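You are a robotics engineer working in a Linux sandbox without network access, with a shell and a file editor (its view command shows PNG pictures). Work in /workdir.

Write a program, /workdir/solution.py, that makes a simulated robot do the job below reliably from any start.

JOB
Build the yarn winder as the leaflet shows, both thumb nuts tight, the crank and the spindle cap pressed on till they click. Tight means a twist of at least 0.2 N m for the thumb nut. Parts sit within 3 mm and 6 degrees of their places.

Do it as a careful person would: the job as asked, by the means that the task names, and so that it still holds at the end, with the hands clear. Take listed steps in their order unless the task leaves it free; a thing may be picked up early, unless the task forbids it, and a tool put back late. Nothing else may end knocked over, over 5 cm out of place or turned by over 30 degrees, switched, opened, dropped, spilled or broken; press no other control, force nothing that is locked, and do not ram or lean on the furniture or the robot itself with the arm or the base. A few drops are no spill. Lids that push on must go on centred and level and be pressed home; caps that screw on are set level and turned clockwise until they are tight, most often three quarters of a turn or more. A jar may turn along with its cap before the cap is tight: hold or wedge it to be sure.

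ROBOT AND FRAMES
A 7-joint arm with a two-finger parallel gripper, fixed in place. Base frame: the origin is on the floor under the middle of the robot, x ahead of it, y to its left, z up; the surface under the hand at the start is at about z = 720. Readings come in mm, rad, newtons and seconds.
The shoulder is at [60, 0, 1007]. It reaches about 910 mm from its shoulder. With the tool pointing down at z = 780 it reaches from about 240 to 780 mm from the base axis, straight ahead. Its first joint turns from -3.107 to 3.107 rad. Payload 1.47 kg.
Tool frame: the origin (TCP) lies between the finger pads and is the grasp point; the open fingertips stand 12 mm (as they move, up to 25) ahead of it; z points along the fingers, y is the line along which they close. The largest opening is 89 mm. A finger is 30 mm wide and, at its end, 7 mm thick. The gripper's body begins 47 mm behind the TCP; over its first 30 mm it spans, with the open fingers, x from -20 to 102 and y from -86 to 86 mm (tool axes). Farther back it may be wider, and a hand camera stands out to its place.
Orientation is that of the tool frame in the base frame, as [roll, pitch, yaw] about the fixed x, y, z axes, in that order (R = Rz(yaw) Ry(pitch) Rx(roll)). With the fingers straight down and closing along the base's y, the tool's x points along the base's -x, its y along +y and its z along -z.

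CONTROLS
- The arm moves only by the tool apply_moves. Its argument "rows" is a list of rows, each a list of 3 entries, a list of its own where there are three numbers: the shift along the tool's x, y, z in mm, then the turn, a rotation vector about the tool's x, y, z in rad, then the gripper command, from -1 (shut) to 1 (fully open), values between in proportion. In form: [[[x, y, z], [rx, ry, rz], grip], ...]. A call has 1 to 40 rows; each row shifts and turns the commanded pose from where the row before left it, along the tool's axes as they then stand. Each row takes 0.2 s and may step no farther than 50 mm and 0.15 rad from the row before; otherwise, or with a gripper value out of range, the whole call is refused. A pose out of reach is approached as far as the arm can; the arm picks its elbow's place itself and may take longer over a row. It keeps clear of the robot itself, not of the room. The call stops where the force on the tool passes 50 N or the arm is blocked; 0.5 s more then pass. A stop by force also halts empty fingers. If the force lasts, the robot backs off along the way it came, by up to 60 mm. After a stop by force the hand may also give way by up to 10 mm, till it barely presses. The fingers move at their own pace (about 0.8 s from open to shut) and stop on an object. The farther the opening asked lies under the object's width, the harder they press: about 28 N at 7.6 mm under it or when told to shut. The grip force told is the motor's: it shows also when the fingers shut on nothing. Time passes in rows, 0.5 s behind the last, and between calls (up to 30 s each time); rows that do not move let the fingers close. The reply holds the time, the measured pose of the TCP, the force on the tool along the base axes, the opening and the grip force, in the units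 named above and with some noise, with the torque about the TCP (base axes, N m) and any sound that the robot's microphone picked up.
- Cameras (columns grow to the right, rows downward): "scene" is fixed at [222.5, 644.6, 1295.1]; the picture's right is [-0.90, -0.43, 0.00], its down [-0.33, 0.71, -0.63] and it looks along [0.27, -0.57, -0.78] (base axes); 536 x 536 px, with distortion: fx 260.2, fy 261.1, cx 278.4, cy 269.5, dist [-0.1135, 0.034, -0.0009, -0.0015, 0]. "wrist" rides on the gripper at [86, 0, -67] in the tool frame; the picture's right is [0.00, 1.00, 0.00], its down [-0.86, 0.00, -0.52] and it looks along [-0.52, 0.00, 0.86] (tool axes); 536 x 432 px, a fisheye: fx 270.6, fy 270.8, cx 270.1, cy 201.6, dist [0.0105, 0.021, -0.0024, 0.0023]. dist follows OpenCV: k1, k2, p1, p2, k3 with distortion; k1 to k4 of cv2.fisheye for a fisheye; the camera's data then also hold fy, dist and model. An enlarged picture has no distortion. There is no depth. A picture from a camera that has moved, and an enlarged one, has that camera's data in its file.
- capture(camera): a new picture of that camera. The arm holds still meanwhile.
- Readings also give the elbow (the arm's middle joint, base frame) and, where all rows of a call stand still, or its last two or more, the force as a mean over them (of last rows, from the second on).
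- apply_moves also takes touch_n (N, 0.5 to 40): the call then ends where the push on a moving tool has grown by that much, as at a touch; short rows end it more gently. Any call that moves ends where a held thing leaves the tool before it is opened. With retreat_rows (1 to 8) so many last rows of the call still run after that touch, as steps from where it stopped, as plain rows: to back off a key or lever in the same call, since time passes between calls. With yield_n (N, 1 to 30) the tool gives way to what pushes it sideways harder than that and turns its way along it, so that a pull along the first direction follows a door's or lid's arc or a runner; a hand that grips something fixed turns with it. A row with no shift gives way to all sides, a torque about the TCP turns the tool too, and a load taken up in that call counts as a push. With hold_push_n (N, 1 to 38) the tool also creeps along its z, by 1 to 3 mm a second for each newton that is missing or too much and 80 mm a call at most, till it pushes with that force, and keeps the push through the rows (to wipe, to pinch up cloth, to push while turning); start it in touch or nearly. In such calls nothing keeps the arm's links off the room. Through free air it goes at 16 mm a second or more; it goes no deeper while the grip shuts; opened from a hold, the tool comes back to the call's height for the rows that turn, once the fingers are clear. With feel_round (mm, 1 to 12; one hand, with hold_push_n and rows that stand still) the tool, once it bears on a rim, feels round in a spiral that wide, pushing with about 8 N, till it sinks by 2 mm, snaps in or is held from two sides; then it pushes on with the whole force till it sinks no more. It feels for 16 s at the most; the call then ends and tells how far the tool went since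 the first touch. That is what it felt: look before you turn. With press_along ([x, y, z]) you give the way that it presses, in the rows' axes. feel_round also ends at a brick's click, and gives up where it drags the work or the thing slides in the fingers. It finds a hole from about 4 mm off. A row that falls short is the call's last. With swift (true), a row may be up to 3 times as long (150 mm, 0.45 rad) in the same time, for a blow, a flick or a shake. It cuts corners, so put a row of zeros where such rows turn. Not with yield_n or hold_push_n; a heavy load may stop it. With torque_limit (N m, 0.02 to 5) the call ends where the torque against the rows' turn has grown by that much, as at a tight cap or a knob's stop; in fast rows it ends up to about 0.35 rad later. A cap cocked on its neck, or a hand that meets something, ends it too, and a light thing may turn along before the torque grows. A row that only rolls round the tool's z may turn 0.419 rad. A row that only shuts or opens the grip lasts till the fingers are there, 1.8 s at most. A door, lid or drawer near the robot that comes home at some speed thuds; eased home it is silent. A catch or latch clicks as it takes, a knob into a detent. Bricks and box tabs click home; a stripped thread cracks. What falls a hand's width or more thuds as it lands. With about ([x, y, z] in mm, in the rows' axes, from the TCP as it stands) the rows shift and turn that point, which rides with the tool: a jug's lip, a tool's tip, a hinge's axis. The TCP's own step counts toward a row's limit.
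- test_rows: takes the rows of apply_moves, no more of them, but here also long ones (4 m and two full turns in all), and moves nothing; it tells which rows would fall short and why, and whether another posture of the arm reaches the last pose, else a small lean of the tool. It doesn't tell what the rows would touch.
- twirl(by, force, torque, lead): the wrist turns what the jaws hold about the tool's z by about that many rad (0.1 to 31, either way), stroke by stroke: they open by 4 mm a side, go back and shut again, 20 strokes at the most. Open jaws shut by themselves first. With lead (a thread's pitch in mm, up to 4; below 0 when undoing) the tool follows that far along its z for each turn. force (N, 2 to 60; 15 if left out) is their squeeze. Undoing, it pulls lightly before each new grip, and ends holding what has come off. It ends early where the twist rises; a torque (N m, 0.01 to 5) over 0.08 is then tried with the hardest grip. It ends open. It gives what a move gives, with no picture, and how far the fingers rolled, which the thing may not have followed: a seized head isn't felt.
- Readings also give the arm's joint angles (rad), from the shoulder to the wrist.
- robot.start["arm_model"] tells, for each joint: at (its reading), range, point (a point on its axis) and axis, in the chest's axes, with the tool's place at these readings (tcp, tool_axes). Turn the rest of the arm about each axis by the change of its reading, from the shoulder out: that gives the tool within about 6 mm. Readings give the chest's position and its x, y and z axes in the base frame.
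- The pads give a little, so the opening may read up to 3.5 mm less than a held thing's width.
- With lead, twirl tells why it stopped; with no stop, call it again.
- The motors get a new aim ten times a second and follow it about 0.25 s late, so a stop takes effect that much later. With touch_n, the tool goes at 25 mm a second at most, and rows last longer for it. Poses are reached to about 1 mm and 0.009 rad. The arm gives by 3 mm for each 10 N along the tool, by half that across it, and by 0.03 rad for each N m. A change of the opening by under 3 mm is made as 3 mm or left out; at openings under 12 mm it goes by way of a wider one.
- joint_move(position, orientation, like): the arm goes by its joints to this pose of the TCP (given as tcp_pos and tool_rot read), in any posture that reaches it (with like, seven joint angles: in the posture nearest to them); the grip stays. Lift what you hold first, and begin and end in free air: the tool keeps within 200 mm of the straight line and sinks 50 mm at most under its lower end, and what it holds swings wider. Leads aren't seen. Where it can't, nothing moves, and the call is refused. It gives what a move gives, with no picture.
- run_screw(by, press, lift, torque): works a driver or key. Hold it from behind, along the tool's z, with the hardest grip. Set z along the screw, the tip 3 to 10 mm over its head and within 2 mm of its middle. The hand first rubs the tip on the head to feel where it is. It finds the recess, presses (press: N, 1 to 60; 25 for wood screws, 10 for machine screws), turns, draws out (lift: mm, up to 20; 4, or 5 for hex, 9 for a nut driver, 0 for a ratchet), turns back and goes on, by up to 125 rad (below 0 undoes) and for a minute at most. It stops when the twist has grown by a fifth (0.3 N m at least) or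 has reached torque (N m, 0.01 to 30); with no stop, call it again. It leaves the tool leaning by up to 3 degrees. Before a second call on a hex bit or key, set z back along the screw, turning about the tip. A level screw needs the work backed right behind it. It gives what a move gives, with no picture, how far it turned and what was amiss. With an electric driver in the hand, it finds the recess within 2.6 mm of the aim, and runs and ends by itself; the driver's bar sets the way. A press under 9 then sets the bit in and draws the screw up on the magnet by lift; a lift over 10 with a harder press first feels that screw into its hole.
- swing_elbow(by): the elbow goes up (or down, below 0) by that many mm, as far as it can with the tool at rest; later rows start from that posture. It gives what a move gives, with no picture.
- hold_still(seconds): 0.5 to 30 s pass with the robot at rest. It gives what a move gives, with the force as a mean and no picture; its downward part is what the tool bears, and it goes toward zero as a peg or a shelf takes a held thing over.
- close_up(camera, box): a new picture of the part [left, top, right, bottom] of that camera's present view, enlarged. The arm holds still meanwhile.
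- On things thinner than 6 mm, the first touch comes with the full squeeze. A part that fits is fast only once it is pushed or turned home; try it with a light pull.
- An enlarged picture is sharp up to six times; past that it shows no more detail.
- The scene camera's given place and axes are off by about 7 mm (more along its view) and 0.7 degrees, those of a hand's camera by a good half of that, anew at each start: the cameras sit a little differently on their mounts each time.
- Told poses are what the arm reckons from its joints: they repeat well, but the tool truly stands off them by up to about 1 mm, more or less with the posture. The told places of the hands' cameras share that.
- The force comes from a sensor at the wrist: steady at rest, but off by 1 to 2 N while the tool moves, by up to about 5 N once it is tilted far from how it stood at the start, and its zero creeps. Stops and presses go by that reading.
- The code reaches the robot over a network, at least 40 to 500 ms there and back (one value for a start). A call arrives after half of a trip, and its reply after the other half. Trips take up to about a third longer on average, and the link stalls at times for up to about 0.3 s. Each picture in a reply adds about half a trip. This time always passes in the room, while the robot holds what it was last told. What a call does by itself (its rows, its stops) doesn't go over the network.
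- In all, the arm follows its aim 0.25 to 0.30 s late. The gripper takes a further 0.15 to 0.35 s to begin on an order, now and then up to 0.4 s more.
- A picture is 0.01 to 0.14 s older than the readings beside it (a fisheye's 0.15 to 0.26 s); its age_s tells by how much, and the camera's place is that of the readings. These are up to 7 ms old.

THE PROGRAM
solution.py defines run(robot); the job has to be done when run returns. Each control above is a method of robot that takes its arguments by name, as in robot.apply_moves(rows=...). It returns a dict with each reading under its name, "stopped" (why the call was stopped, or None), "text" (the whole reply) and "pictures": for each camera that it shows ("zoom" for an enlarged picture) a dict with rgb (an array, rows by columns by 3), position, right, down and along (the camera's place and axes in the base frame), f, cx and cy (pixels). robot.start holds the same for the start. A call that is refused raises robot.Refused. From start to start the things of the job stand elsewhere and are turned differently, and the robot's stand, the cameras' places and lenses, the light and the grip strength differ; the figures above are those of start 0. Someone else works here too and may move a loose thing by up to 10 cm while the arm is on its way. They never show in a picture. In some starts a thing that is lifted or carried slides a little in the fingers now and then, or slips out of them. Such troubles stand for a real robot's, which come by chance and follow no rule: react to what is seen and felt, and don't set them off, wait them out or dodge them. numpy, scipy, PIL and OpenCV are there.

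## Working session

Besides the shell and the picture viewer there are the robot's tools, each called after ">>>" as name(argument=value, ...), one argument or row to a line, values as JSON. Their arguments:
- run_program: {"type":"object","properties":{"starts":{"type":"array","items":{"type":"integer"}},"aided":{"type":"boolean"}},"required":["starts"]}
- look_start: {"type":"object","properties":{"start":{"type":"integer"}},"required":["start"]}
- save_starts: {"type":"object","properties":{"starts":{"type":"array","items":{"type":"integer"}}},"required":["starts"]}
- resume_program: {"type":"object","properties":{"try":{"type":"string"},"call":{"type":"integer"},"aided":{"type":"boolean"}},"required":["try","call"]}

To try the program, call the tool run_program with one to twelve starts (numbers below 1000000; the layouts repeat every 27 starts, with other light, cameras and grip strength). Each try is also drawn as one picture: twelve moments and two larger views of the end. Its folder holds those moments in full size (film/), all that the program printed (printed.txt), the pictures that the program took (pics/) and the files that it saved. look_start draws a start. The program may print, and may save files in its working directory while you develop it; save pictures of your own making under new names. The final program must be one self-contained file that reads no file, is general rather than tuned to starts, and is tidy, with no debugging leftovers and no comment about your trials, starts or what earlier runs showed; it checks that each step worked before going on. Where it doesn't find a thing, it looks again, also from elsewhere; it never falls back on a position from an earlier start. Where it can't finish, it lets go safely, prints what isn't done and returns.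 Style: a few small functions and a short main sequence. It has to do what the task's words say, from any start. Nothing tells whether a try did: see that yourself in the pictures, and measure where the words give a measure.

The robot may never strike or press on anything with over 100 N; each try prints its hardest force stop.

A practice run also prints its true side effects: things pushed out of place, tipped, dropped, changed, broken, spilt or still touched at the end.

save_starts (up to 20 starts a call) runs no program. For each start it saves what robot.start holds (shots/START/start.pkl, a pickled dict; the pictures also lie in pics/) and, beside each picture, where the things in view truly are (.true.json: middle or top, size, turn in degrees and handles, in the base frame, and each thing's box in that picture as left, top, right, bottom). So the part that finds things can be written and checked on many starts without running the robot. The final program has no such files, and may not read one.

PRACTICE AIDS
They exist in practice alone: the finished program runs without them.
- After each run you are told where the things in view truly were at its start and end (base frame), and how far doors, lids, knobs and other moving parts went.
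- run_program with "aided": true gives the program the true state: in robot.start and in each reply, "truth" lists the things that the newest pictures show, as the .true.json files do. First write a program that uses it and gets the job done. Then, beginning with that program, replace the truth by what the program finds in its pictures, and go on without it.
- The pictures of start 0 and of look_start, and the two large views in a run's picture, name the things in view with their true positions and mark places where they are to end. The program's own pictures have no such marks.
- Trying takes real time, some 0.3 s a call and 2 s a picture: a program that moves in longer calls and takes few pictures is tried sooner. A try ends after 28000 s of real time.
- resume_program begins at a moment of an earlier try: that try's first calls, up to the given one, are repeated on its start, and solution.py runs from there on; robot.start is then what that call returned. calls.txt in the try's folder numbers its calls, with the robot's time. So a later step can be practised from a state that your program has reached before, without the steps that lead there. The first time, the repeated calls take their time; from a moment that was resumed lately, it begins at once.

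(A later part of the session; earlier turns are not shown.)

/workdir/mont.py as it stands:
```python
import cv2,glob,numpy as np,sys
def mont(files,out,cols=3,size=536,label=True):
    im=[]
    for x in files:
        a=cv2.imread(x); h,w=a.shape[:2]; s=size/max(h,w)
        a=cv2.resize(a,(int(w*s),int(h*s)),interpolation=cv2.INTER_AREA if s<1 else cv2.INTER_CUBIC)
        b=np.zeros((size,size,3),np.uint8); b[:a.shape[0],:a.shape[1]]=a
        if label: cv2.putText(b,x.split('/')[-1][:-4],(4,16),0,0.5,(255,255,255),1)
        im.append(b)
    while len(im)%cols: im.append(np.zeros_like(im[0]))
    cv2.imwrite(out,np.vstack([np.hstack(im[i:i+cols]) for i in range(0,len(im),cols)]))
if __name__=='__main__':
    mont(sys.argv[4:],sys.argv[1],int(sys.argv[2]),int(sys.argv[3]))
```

View /workdir/tmp/a.png

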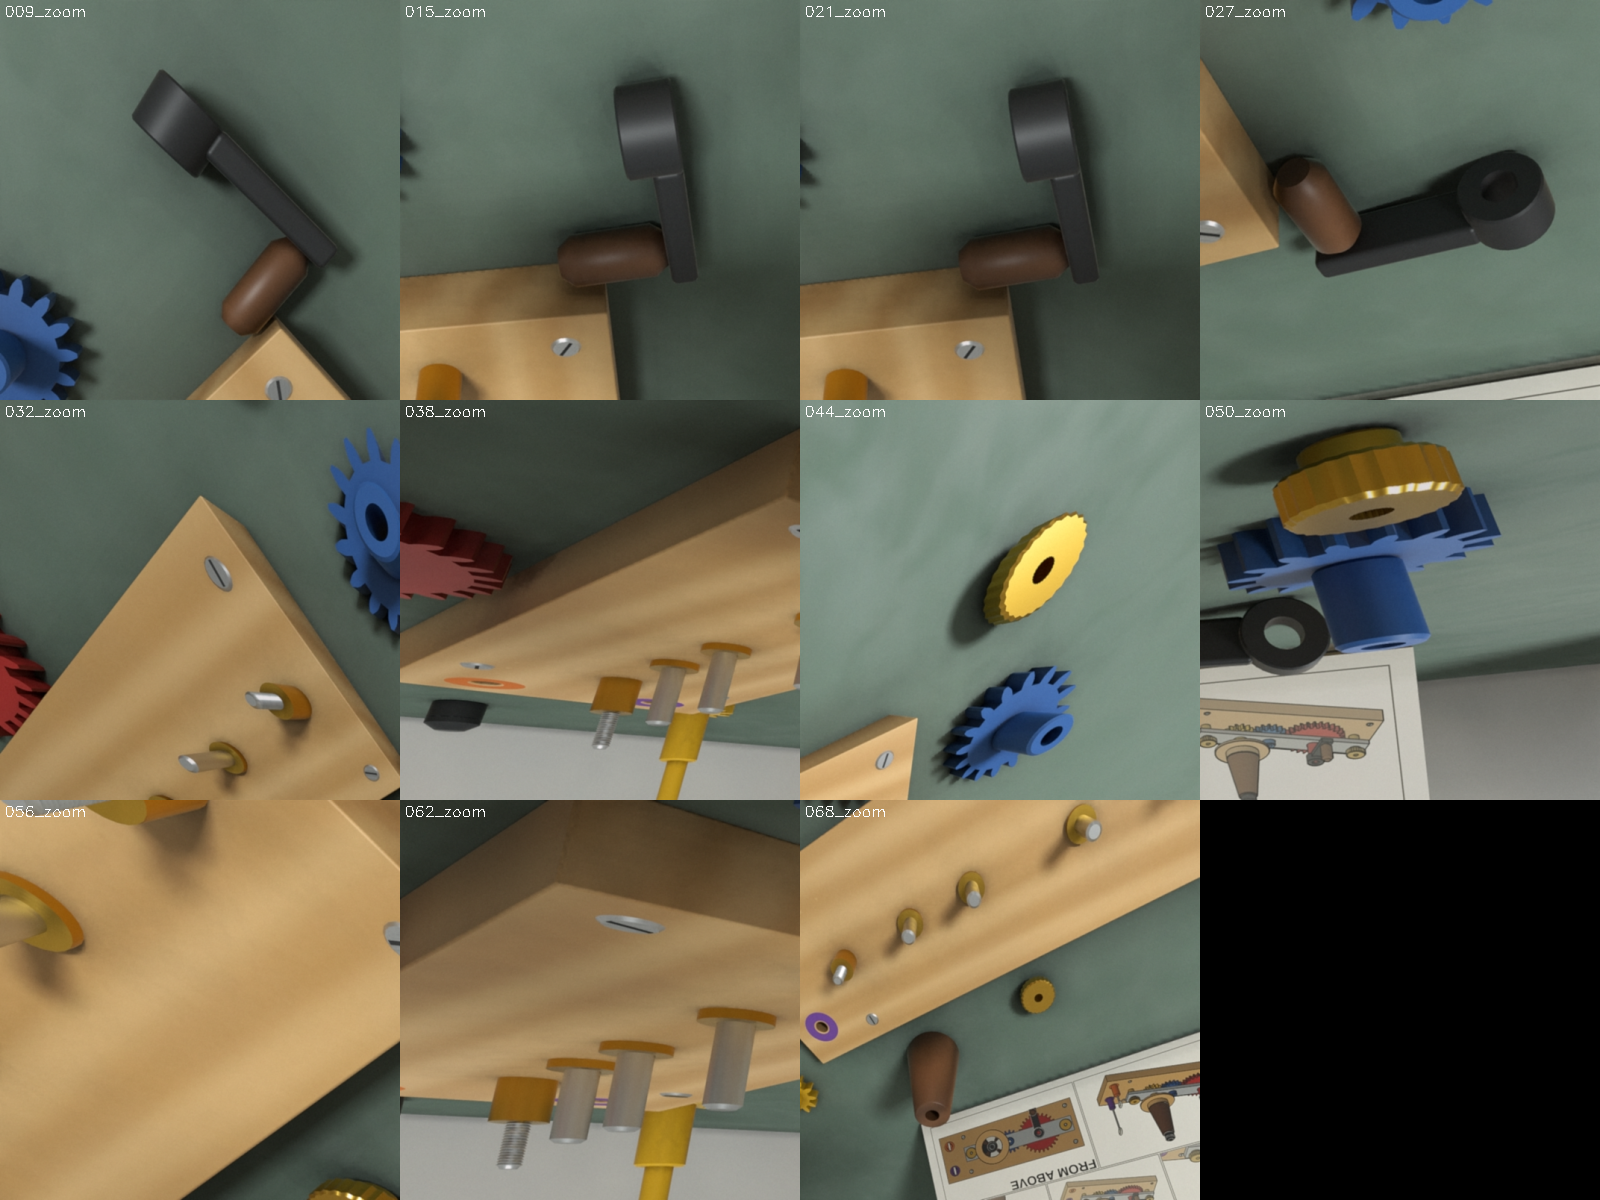

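```bash
cd /workdir; cat > lib1.py <<'EOF'
import numpy as np, cv2, pickle
from scipy.spatial.transform import Rotation as Rot
SH = np.array([60., 0, 1007])
def Rof(rpy): return Rot.from_euler('xyz', rpy).as_matrix()
def rz(a): return Rot.from_euler('z', a).as_matrix()
def tool(psi, t=0.0):
    c, s, ct, st = np.cos(psi), np.sin(psi), np.cos(t), np.sin(t)
    x = np.array([ct*c, ct*s, st]); z = np.array([st*c, st*s, -ct])
    return np.stack([x, np.cross(z, x), z], 1)
def az(p): return np.arctan2(p[1]-SH[1], p[0]-SH[0])
def wrap(a): return (a+np.pi) % (2*np.pi) - np.pi
def stretch(p, R):
    f = np.array(p) - 246.8*R[:, 2] - SH
    a = f @ R[:, 2]; b = np.sqrt(max(f@f - a*a, 0))
    return np.hypot(a, b-76)
def heading(R):
    y = R[:, 1]; return np.arctan2(y[0], -y[1])
def tilt(R):
    h = heading(R); return np.arctan2(R[0,2]*np.cos(h)+R[1,2]*np.sin(h), -R[2,2])
def grip_cmd(w): return float(np.clip(w/88.8*2-1, -1, 1))
class Arm:
    def __init__(s, robot):
        s.r = robot; s.g = 1.0; s.note(robot.start); s.sync(); s.shots = []
    def note(s, rep):
        s.last = rep; s.mp = np.array(rep['tcp_pos'], float); s.mR = Rof(rep['tool_rot']); return rep
    def sync(s): s.p, s.R = s.mp.copy(), s.mR.copy()
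    def show(s, tag=''):
        l = s.last
        print(tag, l['clock'], l['tcp_pos'], 'psi %.1f t %.1f' % (np.degrees(heading(s.mR)), np.degrees(tilt(s.mR))), 'err', np.round(s.mp-s.p, 1), np.round(1e3*Rot.from_matrix(s.mR@s.R.T).as_rotvec()), 'F', l['ft_force'], 'T', l['wrist_torque'], 'w', l['grip_width'], l['gripper_force'], l['stopped'], {k: v for k, v in l.items() if k not in KNOWN})
    def rows(s, poses):
        rows = []; p, R = s.p, s.R
        for q, Q in poses:
            rows.append([[float(v) for v in R.T @ (q-p)], [float(v) for v in Rot.from_matrix(R.T @ Q).as_rotvec()], s.g]); p, R = q, Q
        return rows
    def path(s, p, R, step=45):
        p = np.array(p, float)
        a0, a1 = az(s.p), az(p)
        h0 = a0 + wrap(heading(s.R)-a0); h1 = a1 + wrap(heading(R)-a1)
        dh = h1 - h0
        rv = Rot.from_matrix(s.R.T @ rz(-dh) @ R).as_rotvec()
        n = int(max(1, np.ceil(np.linalg.norm(p-s.p)/step), np.ceil((abs(dh)+np.linalg.norm(rv))/0.14)))
        return [(s.p+(p-s.p)*k/n, rz(dh*k/n) @ s.R @ Rot.from_rotvec(rv*k/n).as_matrix()) for k in range(1, n+1)]
    def go(s, p, R=None, g=None, step=45, tag='', **kw):
        R = s.R if R is None else R
        if g is not None: s.g = g
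        poses = s.path(p, R, step)
        for k in range(0, len(poses), 40):
            part = poses[k:k+40]
            s.note(s.r.apply_moves(rows=s.rows(part), **kw))
            s.p, s.R = part[-1]
            if s.last['stopped'] or np.linalg.norm(s.mp-s.p) > 4:
                s.show(tag+' SHORT'); s.sync(); return False
        s.show(tag); return True
    def home(s, p, R):
        a = az(p)
        s.note(s.r.joint_move(position=list(map(float,p)), orientation=list(map(float,Rot.from_matrix(R).as_euler('xyz'))), like=[a, 0.0, 0.0, 1.9, 0.0, 1.2, float(wrap(a-heading(R)))]))
        s.p, s.R = np.array(p, float), R; s.show('home'); print(s.last['joint angles'])
    def keep(s, rep, name, tag):
        s.note(rep); c = dict(rep['pictures'][name]); c['tcp'] = s.mp; c['R'] = s.mR; c['tag'] = tag; c['w'] = rep['grip_width']; c['q'] = rep['joint angles']
        if 'truth' in rep: c['truth'] = rep['truth']
        s.shots.append(c); return c
    def snap(s, tag=''): return s.keep(s.r.capture(camera='wrist'), 'wrist', tag)
    def zoom(s, P, mm, tag=''):
        cam = dict(s.r.start['pictures']['wrist']); R0 = Rof(s.r.start['tool_rot'])
        M = s.mR @ R0.T
        cam['position'] = s.mp + M @ (cam['position'] - s.r.start['tcp_pos'])
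        for k in ('right', 'down', 'along'): cam[k] = M @ cam[k]
        u, v = project(cam, P)[0]
        h = np.clip(cam['f']*mm/np.linalg.norm(np.array(P) - cam['position'])/2, 30, 210)
        u = np.clip(u, h, 536-h); v = np.clip(v, h, 432-h)
        return s.keep(s.r.close_up(camera='wrist', box=[int(u-h), int(v-h), int(u+h), int(v+h)]), 'zoom', tag)
    def scene(s, P, mm, tag=''):
        cam = s.r.start['pictures']['scene']
        u, v = project(cam, P)[0]
        h = np.clip(cam['f']*mm/np.linalg.norm(np.array(P) - cam['position'])/2, 20, 260)
        u = np.clip(u, h, 536-h); v = np.clip(v, h, 536-h)
        return s.keep(s.r.close_up(camera='scene', box=[int(u-h), int(v-h), int(u+h), int(v+h)]), 'zoom', tag)
    def save(s): pickle.dump(s.shots, open('shots.pkl', 'wb'))
KNOWN = {'stopped','text','clock','tcp_pos','tool_rot','ft_force','wrist_torque','grip_width','gripper_force','joint angles','elbow','chest position','chest axes','truth','pictures','scene','wrist','arm_model'}
def project(cam, P):
    P = np.atleast_2d(P) - cam['position']
    x, y, z = P @ cam['right'], P @ cam['down'], P @ cam['along']
    a, b = x/z, y/z
    d = cam.get('dist')
    if cam.get('model') == 'fisheye':
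        r = np.hypot(x, y) + 1e-12; t = np.arctan2(r, z)
        k = t*(1 + d[0]*t**2 + d[1]*t**4 + d[2]*t**6 + d[3]*t**8)/r
        a, b = x*k, y*k
    elif d is not None:
        r2 = a*a + b*b; k = 1 + d[0]*r2 + d[1]*r2**2 + d[4]*r2**3
        a, b = a*k + 2*d[2]*a*b + d[3]*(r2 + 2*a*a), b*k + d[2]*(r2 + 2*b*b) + 2*d[3]*a*b
    return np.stack([cam['cx'] + cam['f']*a, cam['cy'] + cam.get('fy', cam['f'])*b], -1)
def view(P, psi, t, dist, off=0.0):
    R = tool(psi, t)
    al = np.array([-0.517,0,0.856]); dn = np.array([-0.856,0,-0.517])
    d = R @ (al*np.cos(off) - dn*np.sin(off))
    return np.array(P) - d*dist - R @ np.array([86,0,-67.]), R
EOF
cat lib1.py > solution.py; cat >> solution.py <<'EOF'
def run(robot):
    a = Arm(robot)
    T = {t['name']: t for t in robot.start['truth']}
    D = np.radians
    a.home([400, 250, 1000], tool(D(36), 0))
    a.scene([400,250,1080], 330, 'hand')
    a.go([400, 250, 1000], tool(D(-20), 0), g=grip_cmd(30))
    a.scene([400,250,1080], 330, 'hand')
    a.go([400, 250, 1000], tool(D(-70), 0), g=-1)
    a.scene([400,250,1080], 330, 'hand')
    a.snap('shut')
    a.go(a.p, g=1)
    def look(name, psi, t, dist, off, mm):
        P = np.array(T[name]['centre']) if isinstance(name, str) else np.array(name)
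        tcp, R = view(P, az(P)+D(psi), D(t), dist, D(off))
        print(name, tcp, stretch(tcp, R))
        if stretch(tcp, R) > 640: return
        a.go([a.p[0], a.p[1], max(a.p[2], 920)])
        a.go([tcp[0], tcp[1], max(tcp[2], 920)], R)
        a.go(tcp, R)
        a.zoom(P, mm, str(name))
    for n, mm in (('red gear', 105), ('blue gear', 70), ('cone platter', 100), ('thumb nut', 50)):
        look(n, 0, 25, 210, 5, mm)
        look(n, 0 if n != 'thumb nut' else -90, -25, 280, 0, mm)
    look('gear bridge', 0, 25, 260, 5, 280)
    look('gear bridge', 0, -25, 280, 0, 280)
    look('spindle gear', -140, -25, 300, 0, 170)
    look('spindle gear', 0, 30, 240, 0, 70)
    look('winding cone', -140, -25, 280, 0, 110)
    look('spindle cap', -140, -20, 300, 0, 60)
    look('spindle cap', 0, 30, 260, 0, 60)
    look([585,99,790], 80, -25, 280, 0, 170)
    look([585,99,790], 0, 20, 260, 0, 150)
    a.save()
EOF
```

```text
(no output)
```

>>> run_program(
  starts=[0],
  aided=true,
)

```text
start 0: the program crashed; ended at 4 s after 2 calls; force stops 0; side effects: none; picture: runs/007_start0/film.png
truly, at the start (base frame, mm): red gear middle [400.0, 322.0, 747.0], turned -25.0 degrees; blue gear middle [290.0, 551.0, 735.0], turned -170.0 degrees; spindle gear middle [664.0, 314.0, 796.0], turned 104.0 degrees; gear bridge middle [222.0, 347.0, 734.0], turned -51.0 degrees; cone platter middle [467.0, 171.0, 729.0], turned -134.0 degrees; winding cone middle [585.0, 429.0, 761.0], turned -2.0 degrees; tall yarn guide middle [614.0, 106.0, 794.0], turned 13.0 degrees; short yarn guide middle [556.0, 92.0, 772.0], turned 13.0 degrees; thumb nut middle [253.0, 495.0, 727.0], turned 48.0 degrees; thumb nut middle [503.0, 490.0, 727.0], turned 111.0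 degrees; winder crank middle [364.0, 592.0, 730.0], turned -57.0 degrees; spindle cap middle [691.0, 183.0, 729.0], turned -101.0 degrees; guide block middle [585.0, 99.0, 732.0], turned -77.0 degrees; bridge rest middle [222.0, 347.0, 725.0], turned -51.0 degrees
truly, at the end (base frame, mm): red gear middle [400.0, 322.0, 747.0], turned -25.0 degrees; blue gear middle [290.0, 551.0, 735.0], turned -170.0 degrees; spindle gear middle [664.0, 314.0, 796.0], turned 104.0 degrees; gear bridge middle [222.0, 347.0, 734.0], turned -51.0 degrees; cone platter middle [467.0, 171.0, 729.0], turned -134.0 degrees; winding cone middle [585.0, 429.0, 761.0], turned -2.0 degrees; tall yarn guide middle [614.0, 106.0, 794.0], turned 13.0 degrees; short yarn guide middle [556.0, 92.0, 772.0], turned 13.0 degrees; thumb nut middle [253.0, 495.0, 727.0], turned 48.0 degrees; thumb nut middle [503.0, 490.0, 727.0], turned 111.0 degrees; winder crank middle [364.0, 592.0, 730.0], turned -57.0 degrees; spindle cap middle [691.0, 183.0, 729.0], turned -101.0 degrees; bridge rest middle [222.0, 347.0, 725.0], turned -51.0 degrees; guide block middle [585.0, 99.0, 732.0], turned -77.0 degrees
home 3.5 [399.6, 250.3, 1000.0] psi 36.0 t 0.2 err [-0.4  0.3  0. ] [ 0. -3. -0.] F [-0.1, 0.2, 0.3] T [-0.04, -0.01, 0.0] w 88.8 0.2 None {}
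[0.646, -0.182, -0.01, 2.142, -0.003, 1.178, 0.01]
Traceback (most recent call last):
  File "solution.py", line 103, in run
    a.scene([400,250,1080], 330, 'hand')
    ~~~~~~~^^^^^^^^^^^^^^^^^^^^^^^^^^^^^
  File "solution.py", line 77, in scene
    return s.keep(s.r.close_up(camera='scene', box=[int(u-h), int(v-h), int(u+h), int(v+h)]), 'zoom', tag)
           ~~~~~~^^^^^^^^^^^^^^^^^^^^^^^^^^^^^^^^^^^^^^^^^^^^^^^^^^^^^^^^^^^^^^^^^^^^^^^^^^^^^^^^^^^^^^^^^
  File "solution.py", line 59, in keep
    s.note(rep); c = dict(rep['pictures'][name]); c['tcp'] = s.mp; c['R'] = s.mR; c['tag'] = tag; c['w'] = rep['grip_width']; c['q'] = rep['joint angles']
    ~~~~~~^^^^^
  File "solution.py", line 25, in note
    s.last = rep; s.mp = np.array(rep['tcp_pos'], float); s.mR = Rof(rep['tool_rot']); return rep
                                  ~~~^^^^^^^^^^^
KeyError: 'tcp_pos'
```

```bash
cd /workdir; d=$(ls -d runs/* | tail -1); echo $d; ls $d; head -12 $d/printed.txt; grep -v psi $d/printed.txt; grep SHORT $d/printed.txt; python3 mont.py tmp/a.png 3 536 $(ls $d/pics/*zoom.png | head -9);  python3 mont.py tmp/b.png 4 450 $(ls $d/pics/*zoom.png | tail -n +10)
```

```text
runs/007_start0
calls.txt
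film
film.png
pics
printed.txt
solution.py
home 3.5 [399.6, 250.3, 1000.0] psi 36.0 t 0.2 err [-0.4  0.3  0. ] [ 0. -3. -0.] F [-0.1, 0.2, 0.3] T [-0.04, -0.01, 0.0] w 88.8 0.2 None {}
[0.646, -0.182, -0.01, 2.142, -0.003, 1.178, 0.01]
Traceback (most recent call last):
  File "solution.py", line 103, in run
    a.scene([400,250,1080], 330, 'hand')
    ~~~~~~~^^^^^^^^^^^^^^^^^^^^^^^^^^^^^
  File "solution.py", line 77, in scene
    return s.keep(s.r.close_up(camera='scene', box=[int(u-h), int(v-h), int(u+h), int(v+h)]), 'zoom', tag)
[0.646, -0.182, -0.01, 2.142, -0.003, 1.178, 0.01]
Traceback (most recent call last):
  File "solution.py", line 103, in run
    a.scene([400,250,1080], 330, 'hand')
    ~~~~~~~^^^^^^^^^^^^^^^^^^^^^^^^^^^^^
  File "solution.py", line 77, in scene
    return s.keep(s.r.close_up(camera='scene', box=[int(u-h), int(v-h), int(u+h), int(v+h)]), 'zoom', tag)
           ~~~~~~^^^^^^^^^^^^^^^^^^^^^^^^^^^^^^^^^^^^^^^^^^^^^^^^^^^^^^^^^^^^^^^^^^^^^^^^^^^^^^^^^^^^^^^^^
  File "solution.py", line 59, in keep
    s.note(rep); c = dict(rep['pictures'][name]); c['tcp'] = s.mp; c['R'] = s.mR; c['tag'] = tag; c['w'] = rep['grip_width']; c['q'] = rep['joint angles']
    ~~~~~~^^^^^
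  File "solution.py", line 25, in note
    s.last = rep; s.mp = np.array(rep['tcp_pos'], float); s.mR = Rof(rep['tool_rot']); return rep
                                  ~~~^^^^^^^^^^^
KeyError: 'tcp_pos'Traceback (most recent call last):
  File "/workdir/mont.py", line 13, in <module>
    mont(sys.argv[4:],sys.argv[1],int(sys.argv[2]),int(sys.argv[3]))
    ~~~~^^^^^^^^^^^^^^^^^^^^^^^^^^^^^^^^^^^^^^^^^^^^^^^^^^^^^^^^^^^^
  File "/workdir/mont.py", line 11, in mont
    cv2.imwrite(out,np.vstack([np.hstack(im[i:i+cols]) for i in range(0,len(im),cols)]))
                    ~~~~~~~~~^^^^^^^^^^^^^^^^^^^^^^^^^^^^^^^^^^^^^^^^^^^^^^^^^^^^^^^^^^
    return _nx.concatenate(arrs, 0, dtype=dtype, casting=casting)
           ~~~~~~~~~~~~~~~^^^^^^^^^^^^^^^^^^^^^^^^^^^^^^^^^^^^^^^
ValueError: need at least one array to concatenate
```

```bash
cd /workdir; python3 - <<'EOF'
for f in ('lib1.py','solution.py'):
    s=open(f).read()
    s=s.replace("s.note(rep); c = dict(","c = dict(").replace("c['w'] = rep['grip_width']; c['q'] = rep['joint angles']","c['w'] = s.last['grip_width']; c['q'] = s.last['joint angles']")
    open(f,'w').write(s)
EOF
```

```text
(no output)
```

>>> run_program(
  starts=[0],
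  aided=true,
)

```text
start 0: the program ran to its end; ended at 99 s after 68 calls; force stops 2, the hardest at 60 N; side effects: none; picture: runs/008_start0/film.png
truly, at the start (base frame, mm): red gear middle [400.0, 322.0, 747.0], turned -25.0 degrees; blue gear middle [290.0, 551.0, 735.0], turned -170.0 degrees; spindle gear middle [664.0, 314.0, 796.0], turned 104.0 degrees; gear bridge middle [222.0, 347.0, 734.0], turned -51.0 degrees; cone platter middle [467.0, 171.0, 729.0], turned -134.0 degrees; winding cone middle [585.0, 429.0, 761.0], turned -2.0 degrees; tall yarn guide middle [614.0, 106.0, 794.0], turned 13.0 degrees; short yarn guide middle [556.0, 92.0, 772.0], turned 13.0 degrees; thumb nut middle [253.0, 495.0, 727.0], turned 48.0 degrees; thumb nut middle [503.0, 490.0, 727.0], turned 111.0 degrees; winder crank middle [364.0, 592.0, 730.0], turned -57.0 degrees; spindle cap middle [691.0, 183.0, 729.0], turned -101.0 degrees; guide block middle [585.0, 99.0, 732.0], turned -77.0 degrees; bridge rest middle [222.0, 347.0, 725.0], turned -51.0 degrees
truly, at the end (base frame, mm): red gear middle [400.0, 322.0, 747.0], turned -25.0 degrees; blue gear middle [290.0, 551.0, 735.0], turned -170.0 degrees; spindle gear middle [664.0, 314.0, 796.0], turned 104.0 degrees; gear bridge middle [222.0, 347.0, 734.0], turned -51.0 degrees; cone platter middle [467.0, 171.0, 729.0], turned -134.0 degrees; winding cone middle [585.0, 429.0, 761.0], turned -2.0 degrees; tall yarn guide middle [614.0, 106.0, 794.0], turned 13.0 degrees; short yarn guide middle [556.0, 92.0, 772.0], turned 13.0 degrees; thumb nut middle [253.0, 495.0, 727.0], turned 48.0 degrees; thumb nut middle [503.0, 490.0, 727.0], turned 111.0 degrees; winder crank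 middle [364.0, 592.0, 730.0], turned -57.0 degrees; spindle cap middle [691.0, 183.0, 729.0], turned -101.0 degrees; guide block middle [585.0, 99.0, 732.0], turned -77.0 degrees
the hardest at 60 N'}
 SHORT 82.2 [617.0, 101.4, 919.4] psi -115.2 t -17.8 err [-39.6 -71.6  -0.6] [  839.   601. -2100.] F [-2.7, 2.1, 1.7] T [-0.25, -0.25, -0.04] w 88.8 0.1 stopped in row 3: the force on the tool passed its limit at 50 N (the readings are from after the stop); the commanded pose is now the measured one {"joints allow a turn about the tool's z of": [1.571, -4.887], 'stops so far': '2, the hardest at 60 N', 'stopped in row 3': 'the force on the tool passed its limit at 50 N (the readings are from after the stop); the commanded pose is now the measured one'}
 87.4 [655.8, 173.9, 887.0] psi 16.3 t 29.5 err [-0.8  0.9 -0.9] [1. 9. 3.] F [1.0, -0.9, 0.7] T [0.08, 0.16, 0.07] w 88.8 0.2 None {"joints allow a turn about the tool's z of": [3.84, -3.84], 'stops so far': '2, the hardest at 60 N'}
[585, 99, 790] [583.50419862 225.22350438 921.66817961] 564.5373327264142
 88.4 [656.2, 173.3, 918.7] psi 16.1 t 29.5 err [-0.4  0.3 -1.3] [ 1.  9. -1.] F [0.7, -1.0, 0.2] T [0.12, 0.11, 0.1] w 88.8 0.1 None {"joints allow a turn about the tool's z of": [3.84, -3.84], 'stops so far': '2, the hardest at 60 N'}
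 92.5 [583.3, 225.8, 921.9] psi 90.7 t -24.9 err [-0.2  0.6  0.2] [1. 8. 1.] F [0.4, -1.1, 0.3] T [0.16, 0.04, -0.03] w 88.8 0.1 None {"joints allow a turn about the tool's z of": [4.712, -2.094], 'stops so far': '2, the hardest at 60 N'}
 93.3 [583.2, 225.6, 921.7] psi 90.8 t -24.9 err [-0.3  0.4  0. ] [1. 6. 2.] F [0.4, -1.5, 0.3] T [0.21, 0.05, -0.03] w 88.8 0.1 None {'mean force': [0.44, -1.26, 0.23], "joints allow a turn about the tool's z of": [4.712, -2.094], 'stops so far': '2, the hardest at 60 N'}
[585, 99, 790] [577.42870191  97.5722695  952.73919943] 400.54365144489043
 94.3 [583.2, 225.6, 921.6] psi 90.8 t -24.9 err [-0.3  0.4 -0.1] [1. 6. 2.] F [0.4, -1.3, 0.3] T [0.2, 0.04, -0.03] w 88.8 0.1 None {'mean force': [0.42, -1.27, 0.29], "joints allow a turn about the tool's z of": [4.712, -2.094], 'stops so far': '2, the hardest at 60 N'}
 98.1 [577.4, 98.2, 952.5] psi 10.7 t 19.4 err [-0.   0.6 -0.2] [ 5. 11.  1.] F [0.5, -0.7, 0.7] T [0.08, 0.1, 0.03] w 88.8 0.1 None {"joints allow a turn about the tool's z of": [2.967, -2.967], 'stops so far': '2, the hardest at 60 N'}
 99.0 [577.4, 98.4, 952.5] psi 10.8 t 19.3 err [-0.   0.8 -0.2] [ 3. 13.  1.] F [0.5, -0.7, 0.6] T [0.08, 0.1, 0.03] w 88.8 0.1 None {'mean force': [0.48, -0.55, 0.62], "joints allow a turn about the tool's z of": [2.967, -2.967], 'stops so far': '2, the hardest at 60 N'}
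```

```bash
cd /workdir; d=$(ls -d runs/* | tail -1); echo $d; ls $d; grep SHORT $d/printed.txt; python3 mont.py tmp/a.png 3 536 $(ls $d/pics/*zoom.png | head -9);  python3 mont.py tmp/b.png 4 450 $(ls $d/pics/*zoom.png | tail -n +10)
```

```text
runs/008_start0
calls.txt
film
film.png
pics
printed.txt
shots.pkl
solution.py
 SHORT 79.1 [612.9, 99.8, 917.8] psi -120.8 t -19.3 err [-5.8 24.7 -2.2] [-29. -24.  53.] F [-14.8, 28.3, 2.0] T [-1.84, -1.1, 0.63] w 85.6 0.0 None {"joints allow a turn about the tool's z of": [1.571, -4.887]}
 SHORT 80.1 [615.6, 99.4, 915.4] psi -121.2 t -18.9 err [-3.1 24.3 31.7] [-62. -60.  45.] F [-16.1, 5.5, 7.9] T [-0.85, -1.45, -0.72] w 88.8 0.2 stopped in row 1: the force on the tool passed its limit at 60 N (the readings are from after the stop); the commanded pose is now the measured one {"joints allow a turn about the tool's z of": [1.571, -4.887], 'stops so far': '1, the hardest at 60 N', 'stopped in row 1': 'the force on the tool passed its limit at 60 N (the readings are from after the stop); the commanded pose is now the measured one'}
 SHORT 82.2 [617.0, 101.4, 919.4] psi -115.2 t -17.8 err [-39.6 -71.6  -0.6] [  839.   601. -2100.] F [-2.7, 2.1, 1.7] T [-0.25, -0.25, -0.04] w 88.8 0.1 stopped in row 3: the force on the tool passed its limit at 50 N (the readings are from after the stop); the commanded pose is now the measured one {"joints allow a turn about the tool's z of": [1.571, -4.887], 'stops so far': '2, the hardest at 60 N', 'stopped in row 3': 'the force on the tool passed its limit at 50 N (the readings are from after the stop); the commanded pose is now the measured one'}
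```

View /workdir/tmp/a.png

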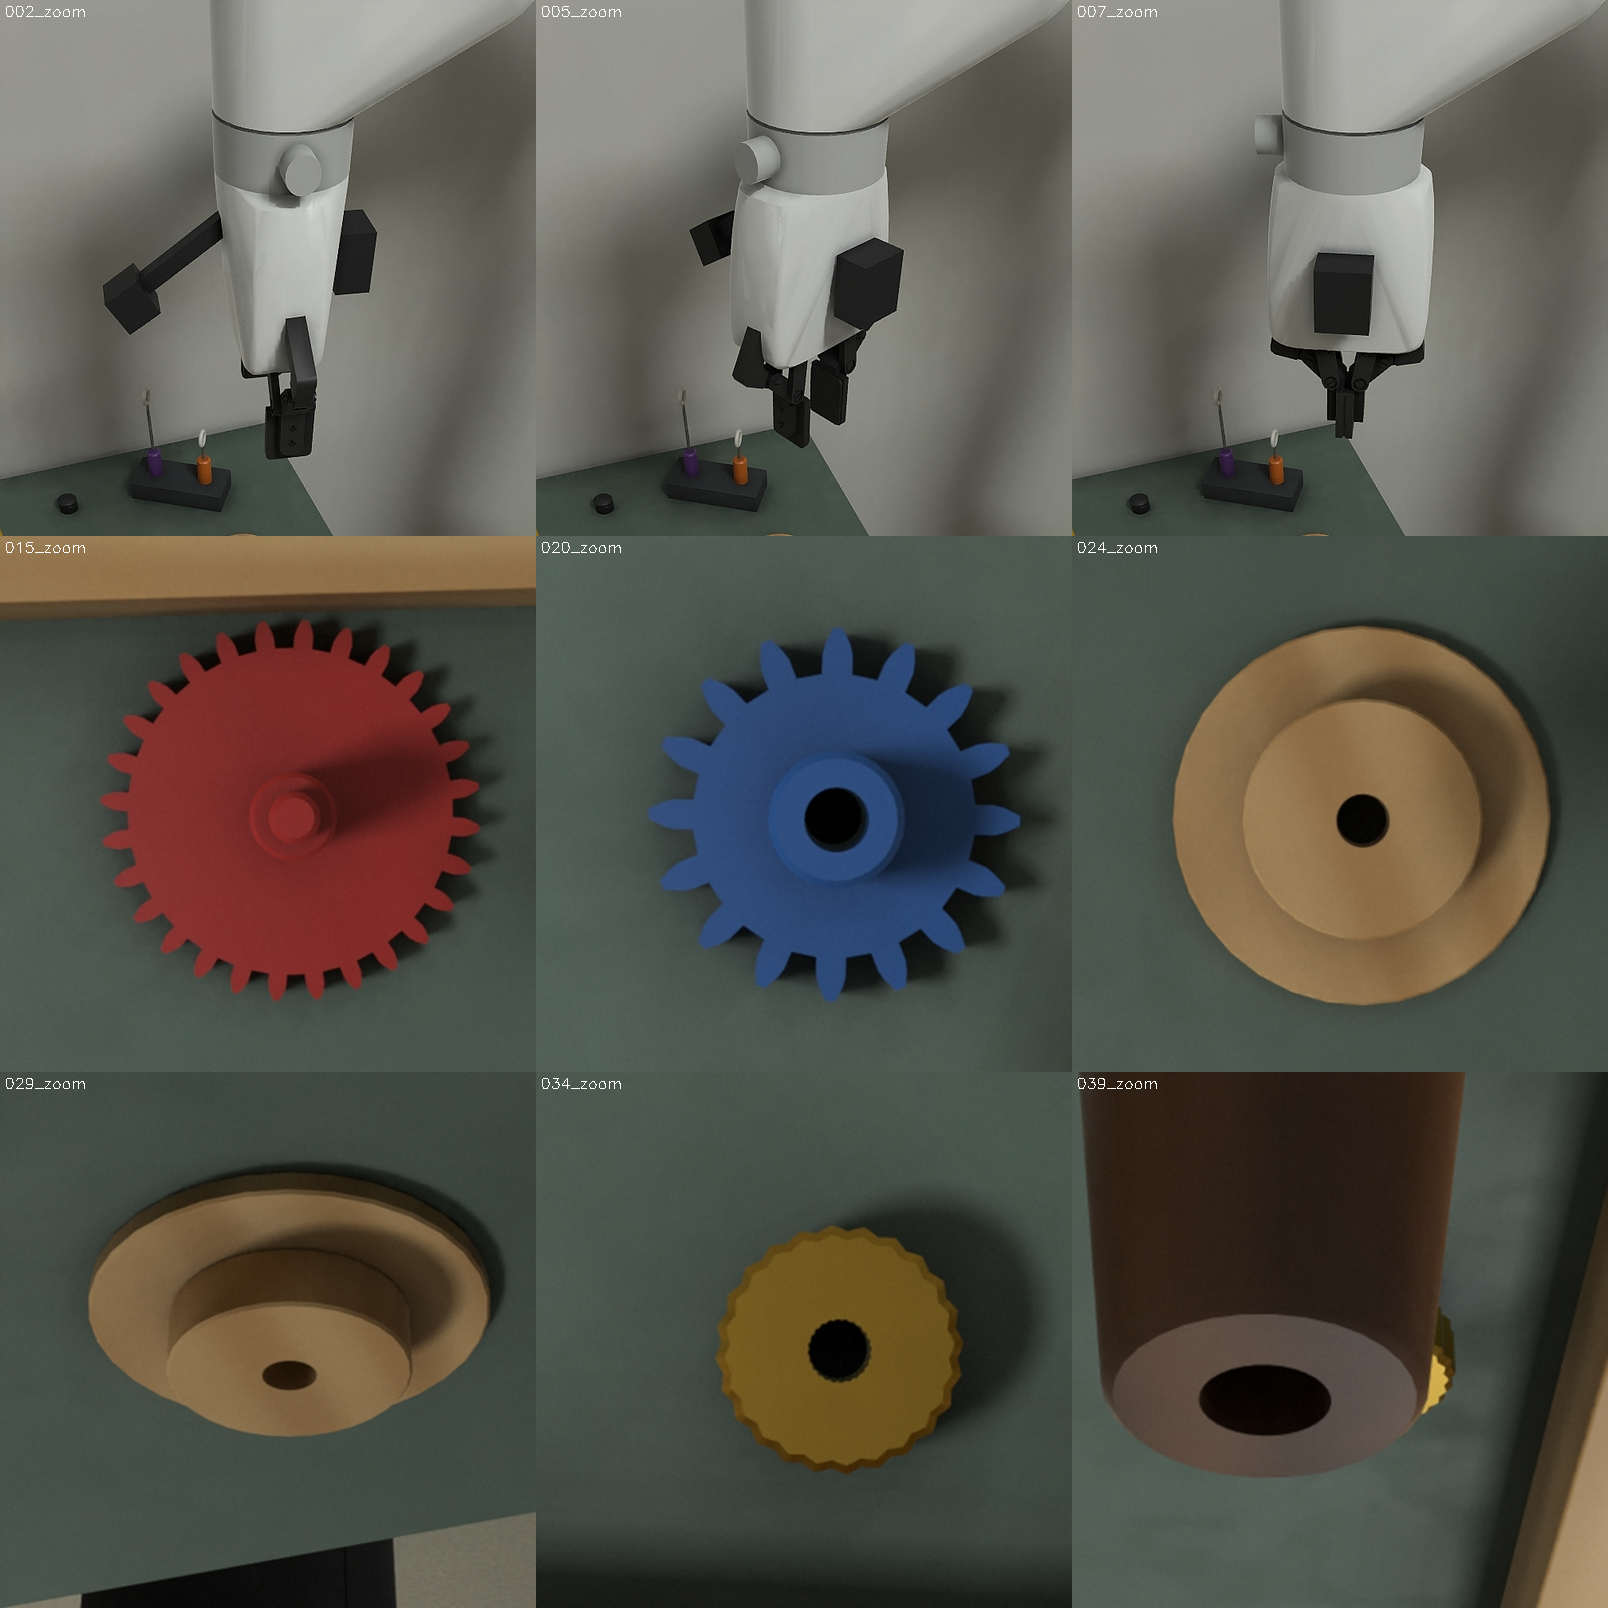

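View /workdir/tmp/b.png

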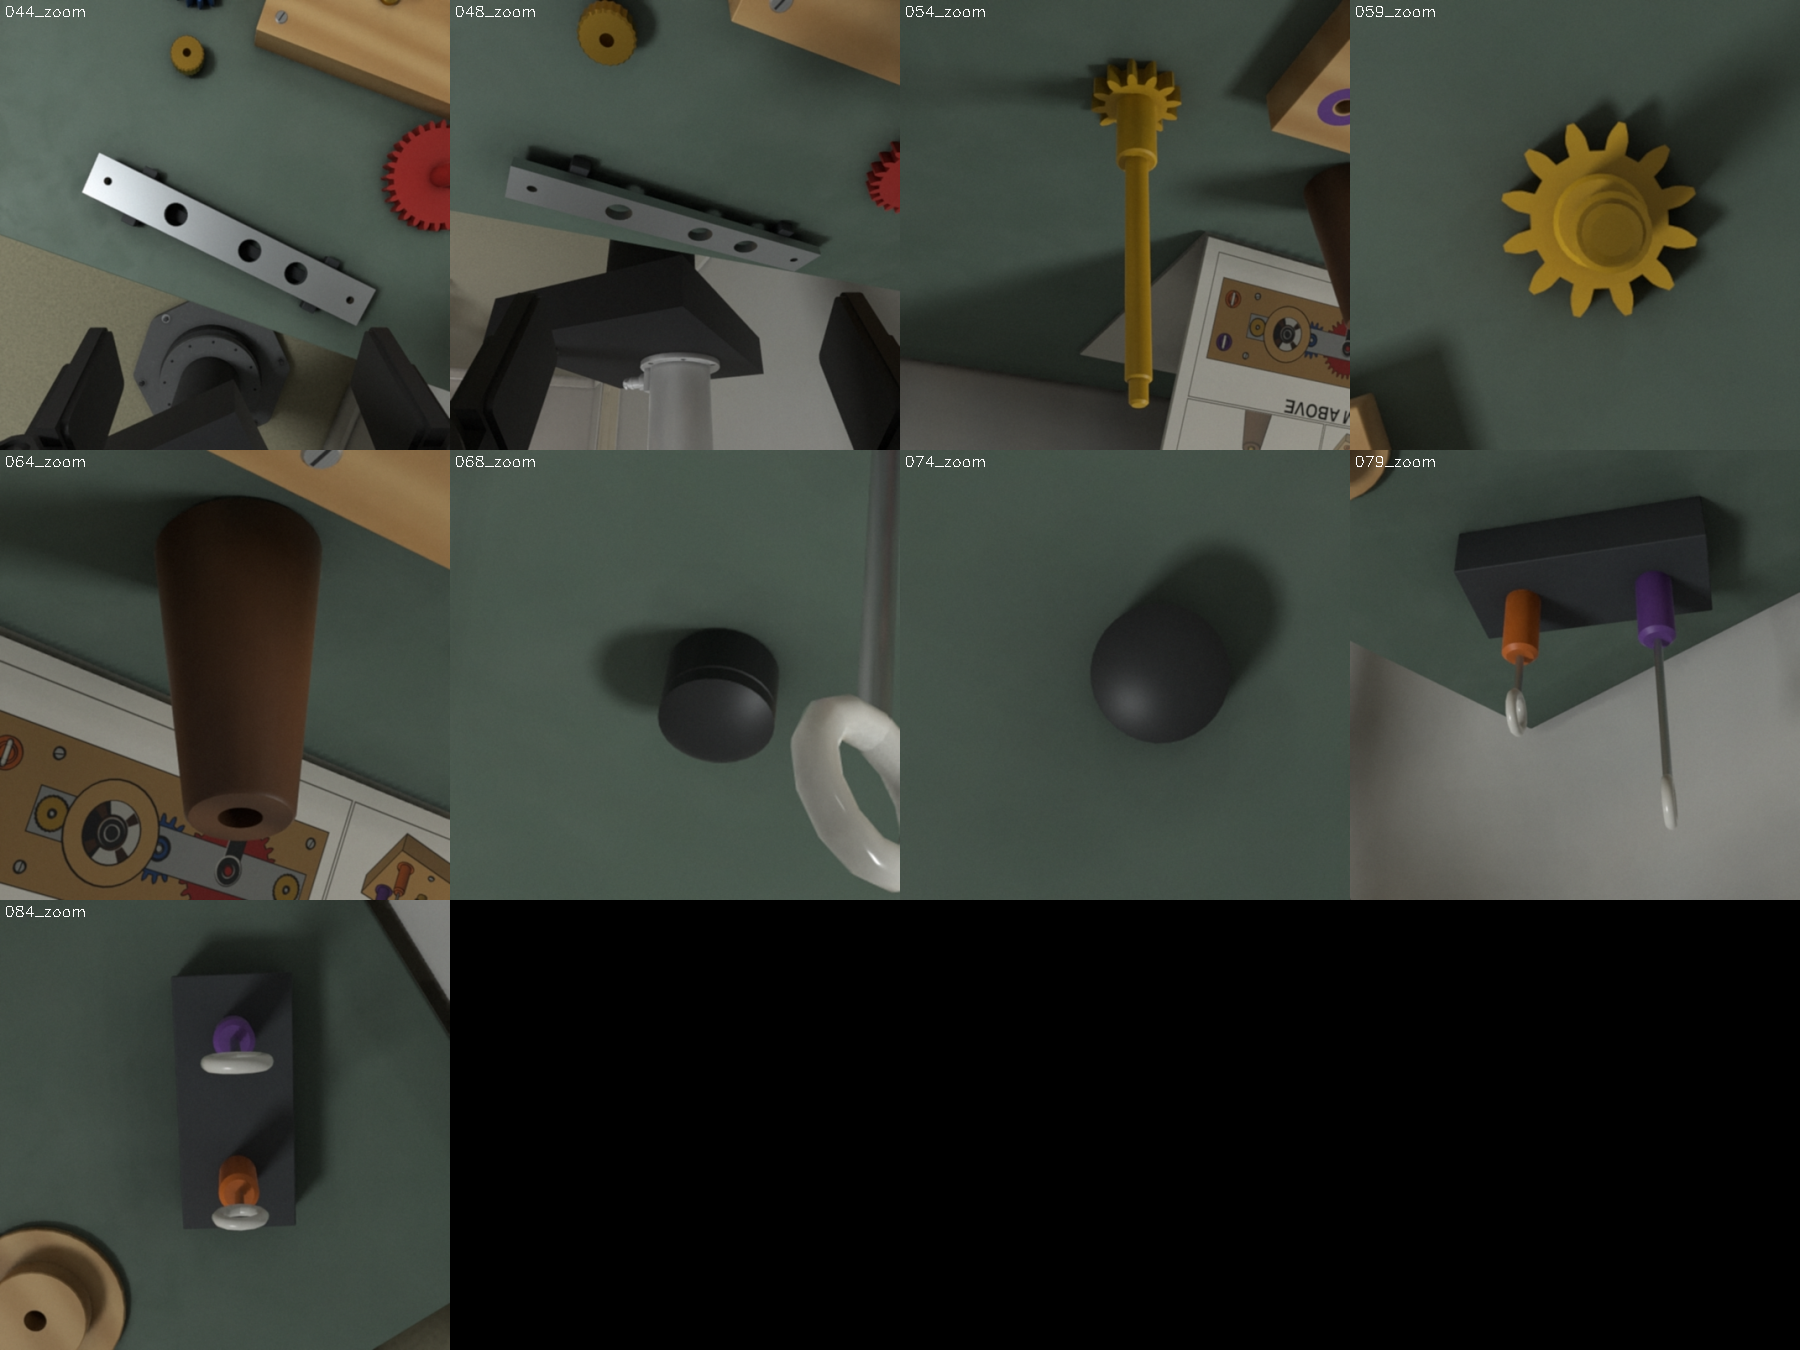

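```bash
cd /workdir; cat >> lib1.py <<'EOF'
def rays(cam, uv):
    uv = np.atleast_2d(np.array(uv, float))
    a = (uv[:,0]-cam['cx'])/cam['f']; b = (uv[:,1]-cam['cy'])/cam.get('fy', cam['f'])
    d = cam.get('dist'); c = np.ones_like(a)
    if cam.get('model') == 'fisheye':
        r = np.hypot(a, b)+1e-12; t = r.copy()
        for _ in range(8): t = r/(1 + d[0]*t**2 + d[1]*t**4 + d[2]*t**6 + d[3]*t**8)
        a, b, c = a*np.sin(t)/r, b*np.sin(t)/r, np.cos(t)
    elif d is not None:
        a0, b0 = a, b
        for _ in range(12):
            r2 = a*a+b*b; k = 1 + d[0]*r2 + d[1]*r2**2 + d[4]*r2**3
            a, b = (a0 - 2*d[2]*a*b - d[3]*(r2+2*a*a))/k, (b0 - d[2]*(r2+2*b*b) - 2*d[3]*a*b)/k
    v = a[:,None]*cam['right'] + b[:,None]*cam['down'] + c[:,None]*cam['along']
    return v/np.linalg.norm(v, axis=1)[:,None]
def onz(cam, uv, z):
    v = rays(cam, uv); return cam['position'] + v*((z-cam['position'][2])/v[:,2])[:,None]
EOF
sed -i "s/{k: v for k, v in l.items() if k not in KNOWN})/{k: v for k, v in l.items() if k not in KNOWN and not k.startswith('stop') and not k.startswith('joints')})/" lib1.py
python3 -c "
from lib1 import *
d=pickle.load(open('shots/0/start.pkl','rb'))
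print(onz(d['pictures']['scene'],[(202,267),(241,258),(277,364),(225,377)],740))
print(onz(d['pictures']['scene'],[(282,200),(84,245),(470,535),(33,535)],720))
"
cat lib1.py > solution.py; cat >> solution.py <<'EOF'
def run(robot):
    a = Arm(robot)
    D = np.radians
    B = np.array([462., 385, 745]); u = np.array([np.cos(D(-48)), np.sin(D(-48)), 0])
    a.home([400, 280, 1000], tool(D(36), 0))
    def look(P, psi, t, dist, off, mm, mm2=None):
        tcp, R = view(P, az(P)+D(psi), D(t), dist, D(off))
        print('stretch', stretch(tcp, R))
        a.go(tcp, R, step=40)
        a.zoom(P, mm, 'base')
        if mm2:
            for k in (-105, 0, 105): a.zoom(P+k*u, mm2, 'part')
    look(B, 0, 20, 300, 10, 350, 130)
    look(B, -70, 5, 300, 20, 350)
    look(B, -150, 0, 300, 10, 350)
    look(B, -150, -20, 330, -5, 350, 130)
    look(B, -60, 25, 330, 5, 350)
    look(B, 70, 5, 300, 20, 350)
    look(B, 140, 5, 300, 20, 350)
    look(B, 0, 0, 280, 25, 350)
    # fine positioning
    goal = np.array([330., 400, 860]); R = tool(D(40))
    a.go(goal, R, g=-1)
    for k in range(4):
        a.go(a.p + goal - a.mp, Rot.from_matrix(R @ a.mR.T).as_matrix() @ a.R, tag='fix')
    a.zoom(a.mp + a.mR @ [0,0,10], 70, 'shut')
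    for k in range(4): a.go(a.p + [0.2,0,0], tag='x')
    for k in range(4): a.go(a.p - [0.2,0,0], tag='x')
    a.go([330,400,775]); a.go([330,400,735], step=3, touch_n=3, tag='touch')
    a.note(robot.hold_still(seconds=0.5)); a.show()
    a.go([330,400,775], g=grip_cmd(45)); a.go(a.p);a.go(a.p); a.zoom(a.mp + a.mR @ [0,0,10], 100, 'w45'); a.go([330,400,730], step=3, touch_n=3, tag='touch')
    a.note(robot.hold_still(seconds=0.5)); a.show()
    a.go([330,400,775], g=grip_cmd(75)); a.go(a.p);a.go(a.p); a.go([330,400,725], step=1.5, touch_n=3, tag='touch')
    a.note(robot.hold_still(seconds=0.5)); a.show()
    a.go([330,400,775], g=grip_cmd(20)); a.go(a.p);a.go(a.p); a.go([330,400,775], tool(D(40), D(45))); a.go([330,400,730], step=1.5, touch_n=3, tag='touch45')
    a.note(robot.hold_still(seconds=0.5)); a.show()
    a.go([330,400,775]); a.go([330,400,775], tool(D(40), D(20))); a.go([330,400,730], step=1.5, touch_n=3, tag='touch20')
    a.note(robot.hold_still(seconds=0.5)); a.show()
    a.go([330,400,800])
    print(robot.test_rows(rows=[[[0,0,-100],[0,0,0],1],[[600,0,0],[0,0,0],1]]))
    a.save()
EOF
```

```text
[[608.49151568 323.58061738 740.        ]
 [526.473742   248.52547955 740.        ]
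 [304.64801219 476.87796266 740.        ]
 [390.84468721 549.01378412 740.        ]]
[[ 545.19664692  -71.82157927  720.        ]
 [1035.5251464   404.40392041  720.        ]
 [-105.75507727  598.14516433  720.        ]
 [ 543.88313433  898.60288915  720.        ]]
```

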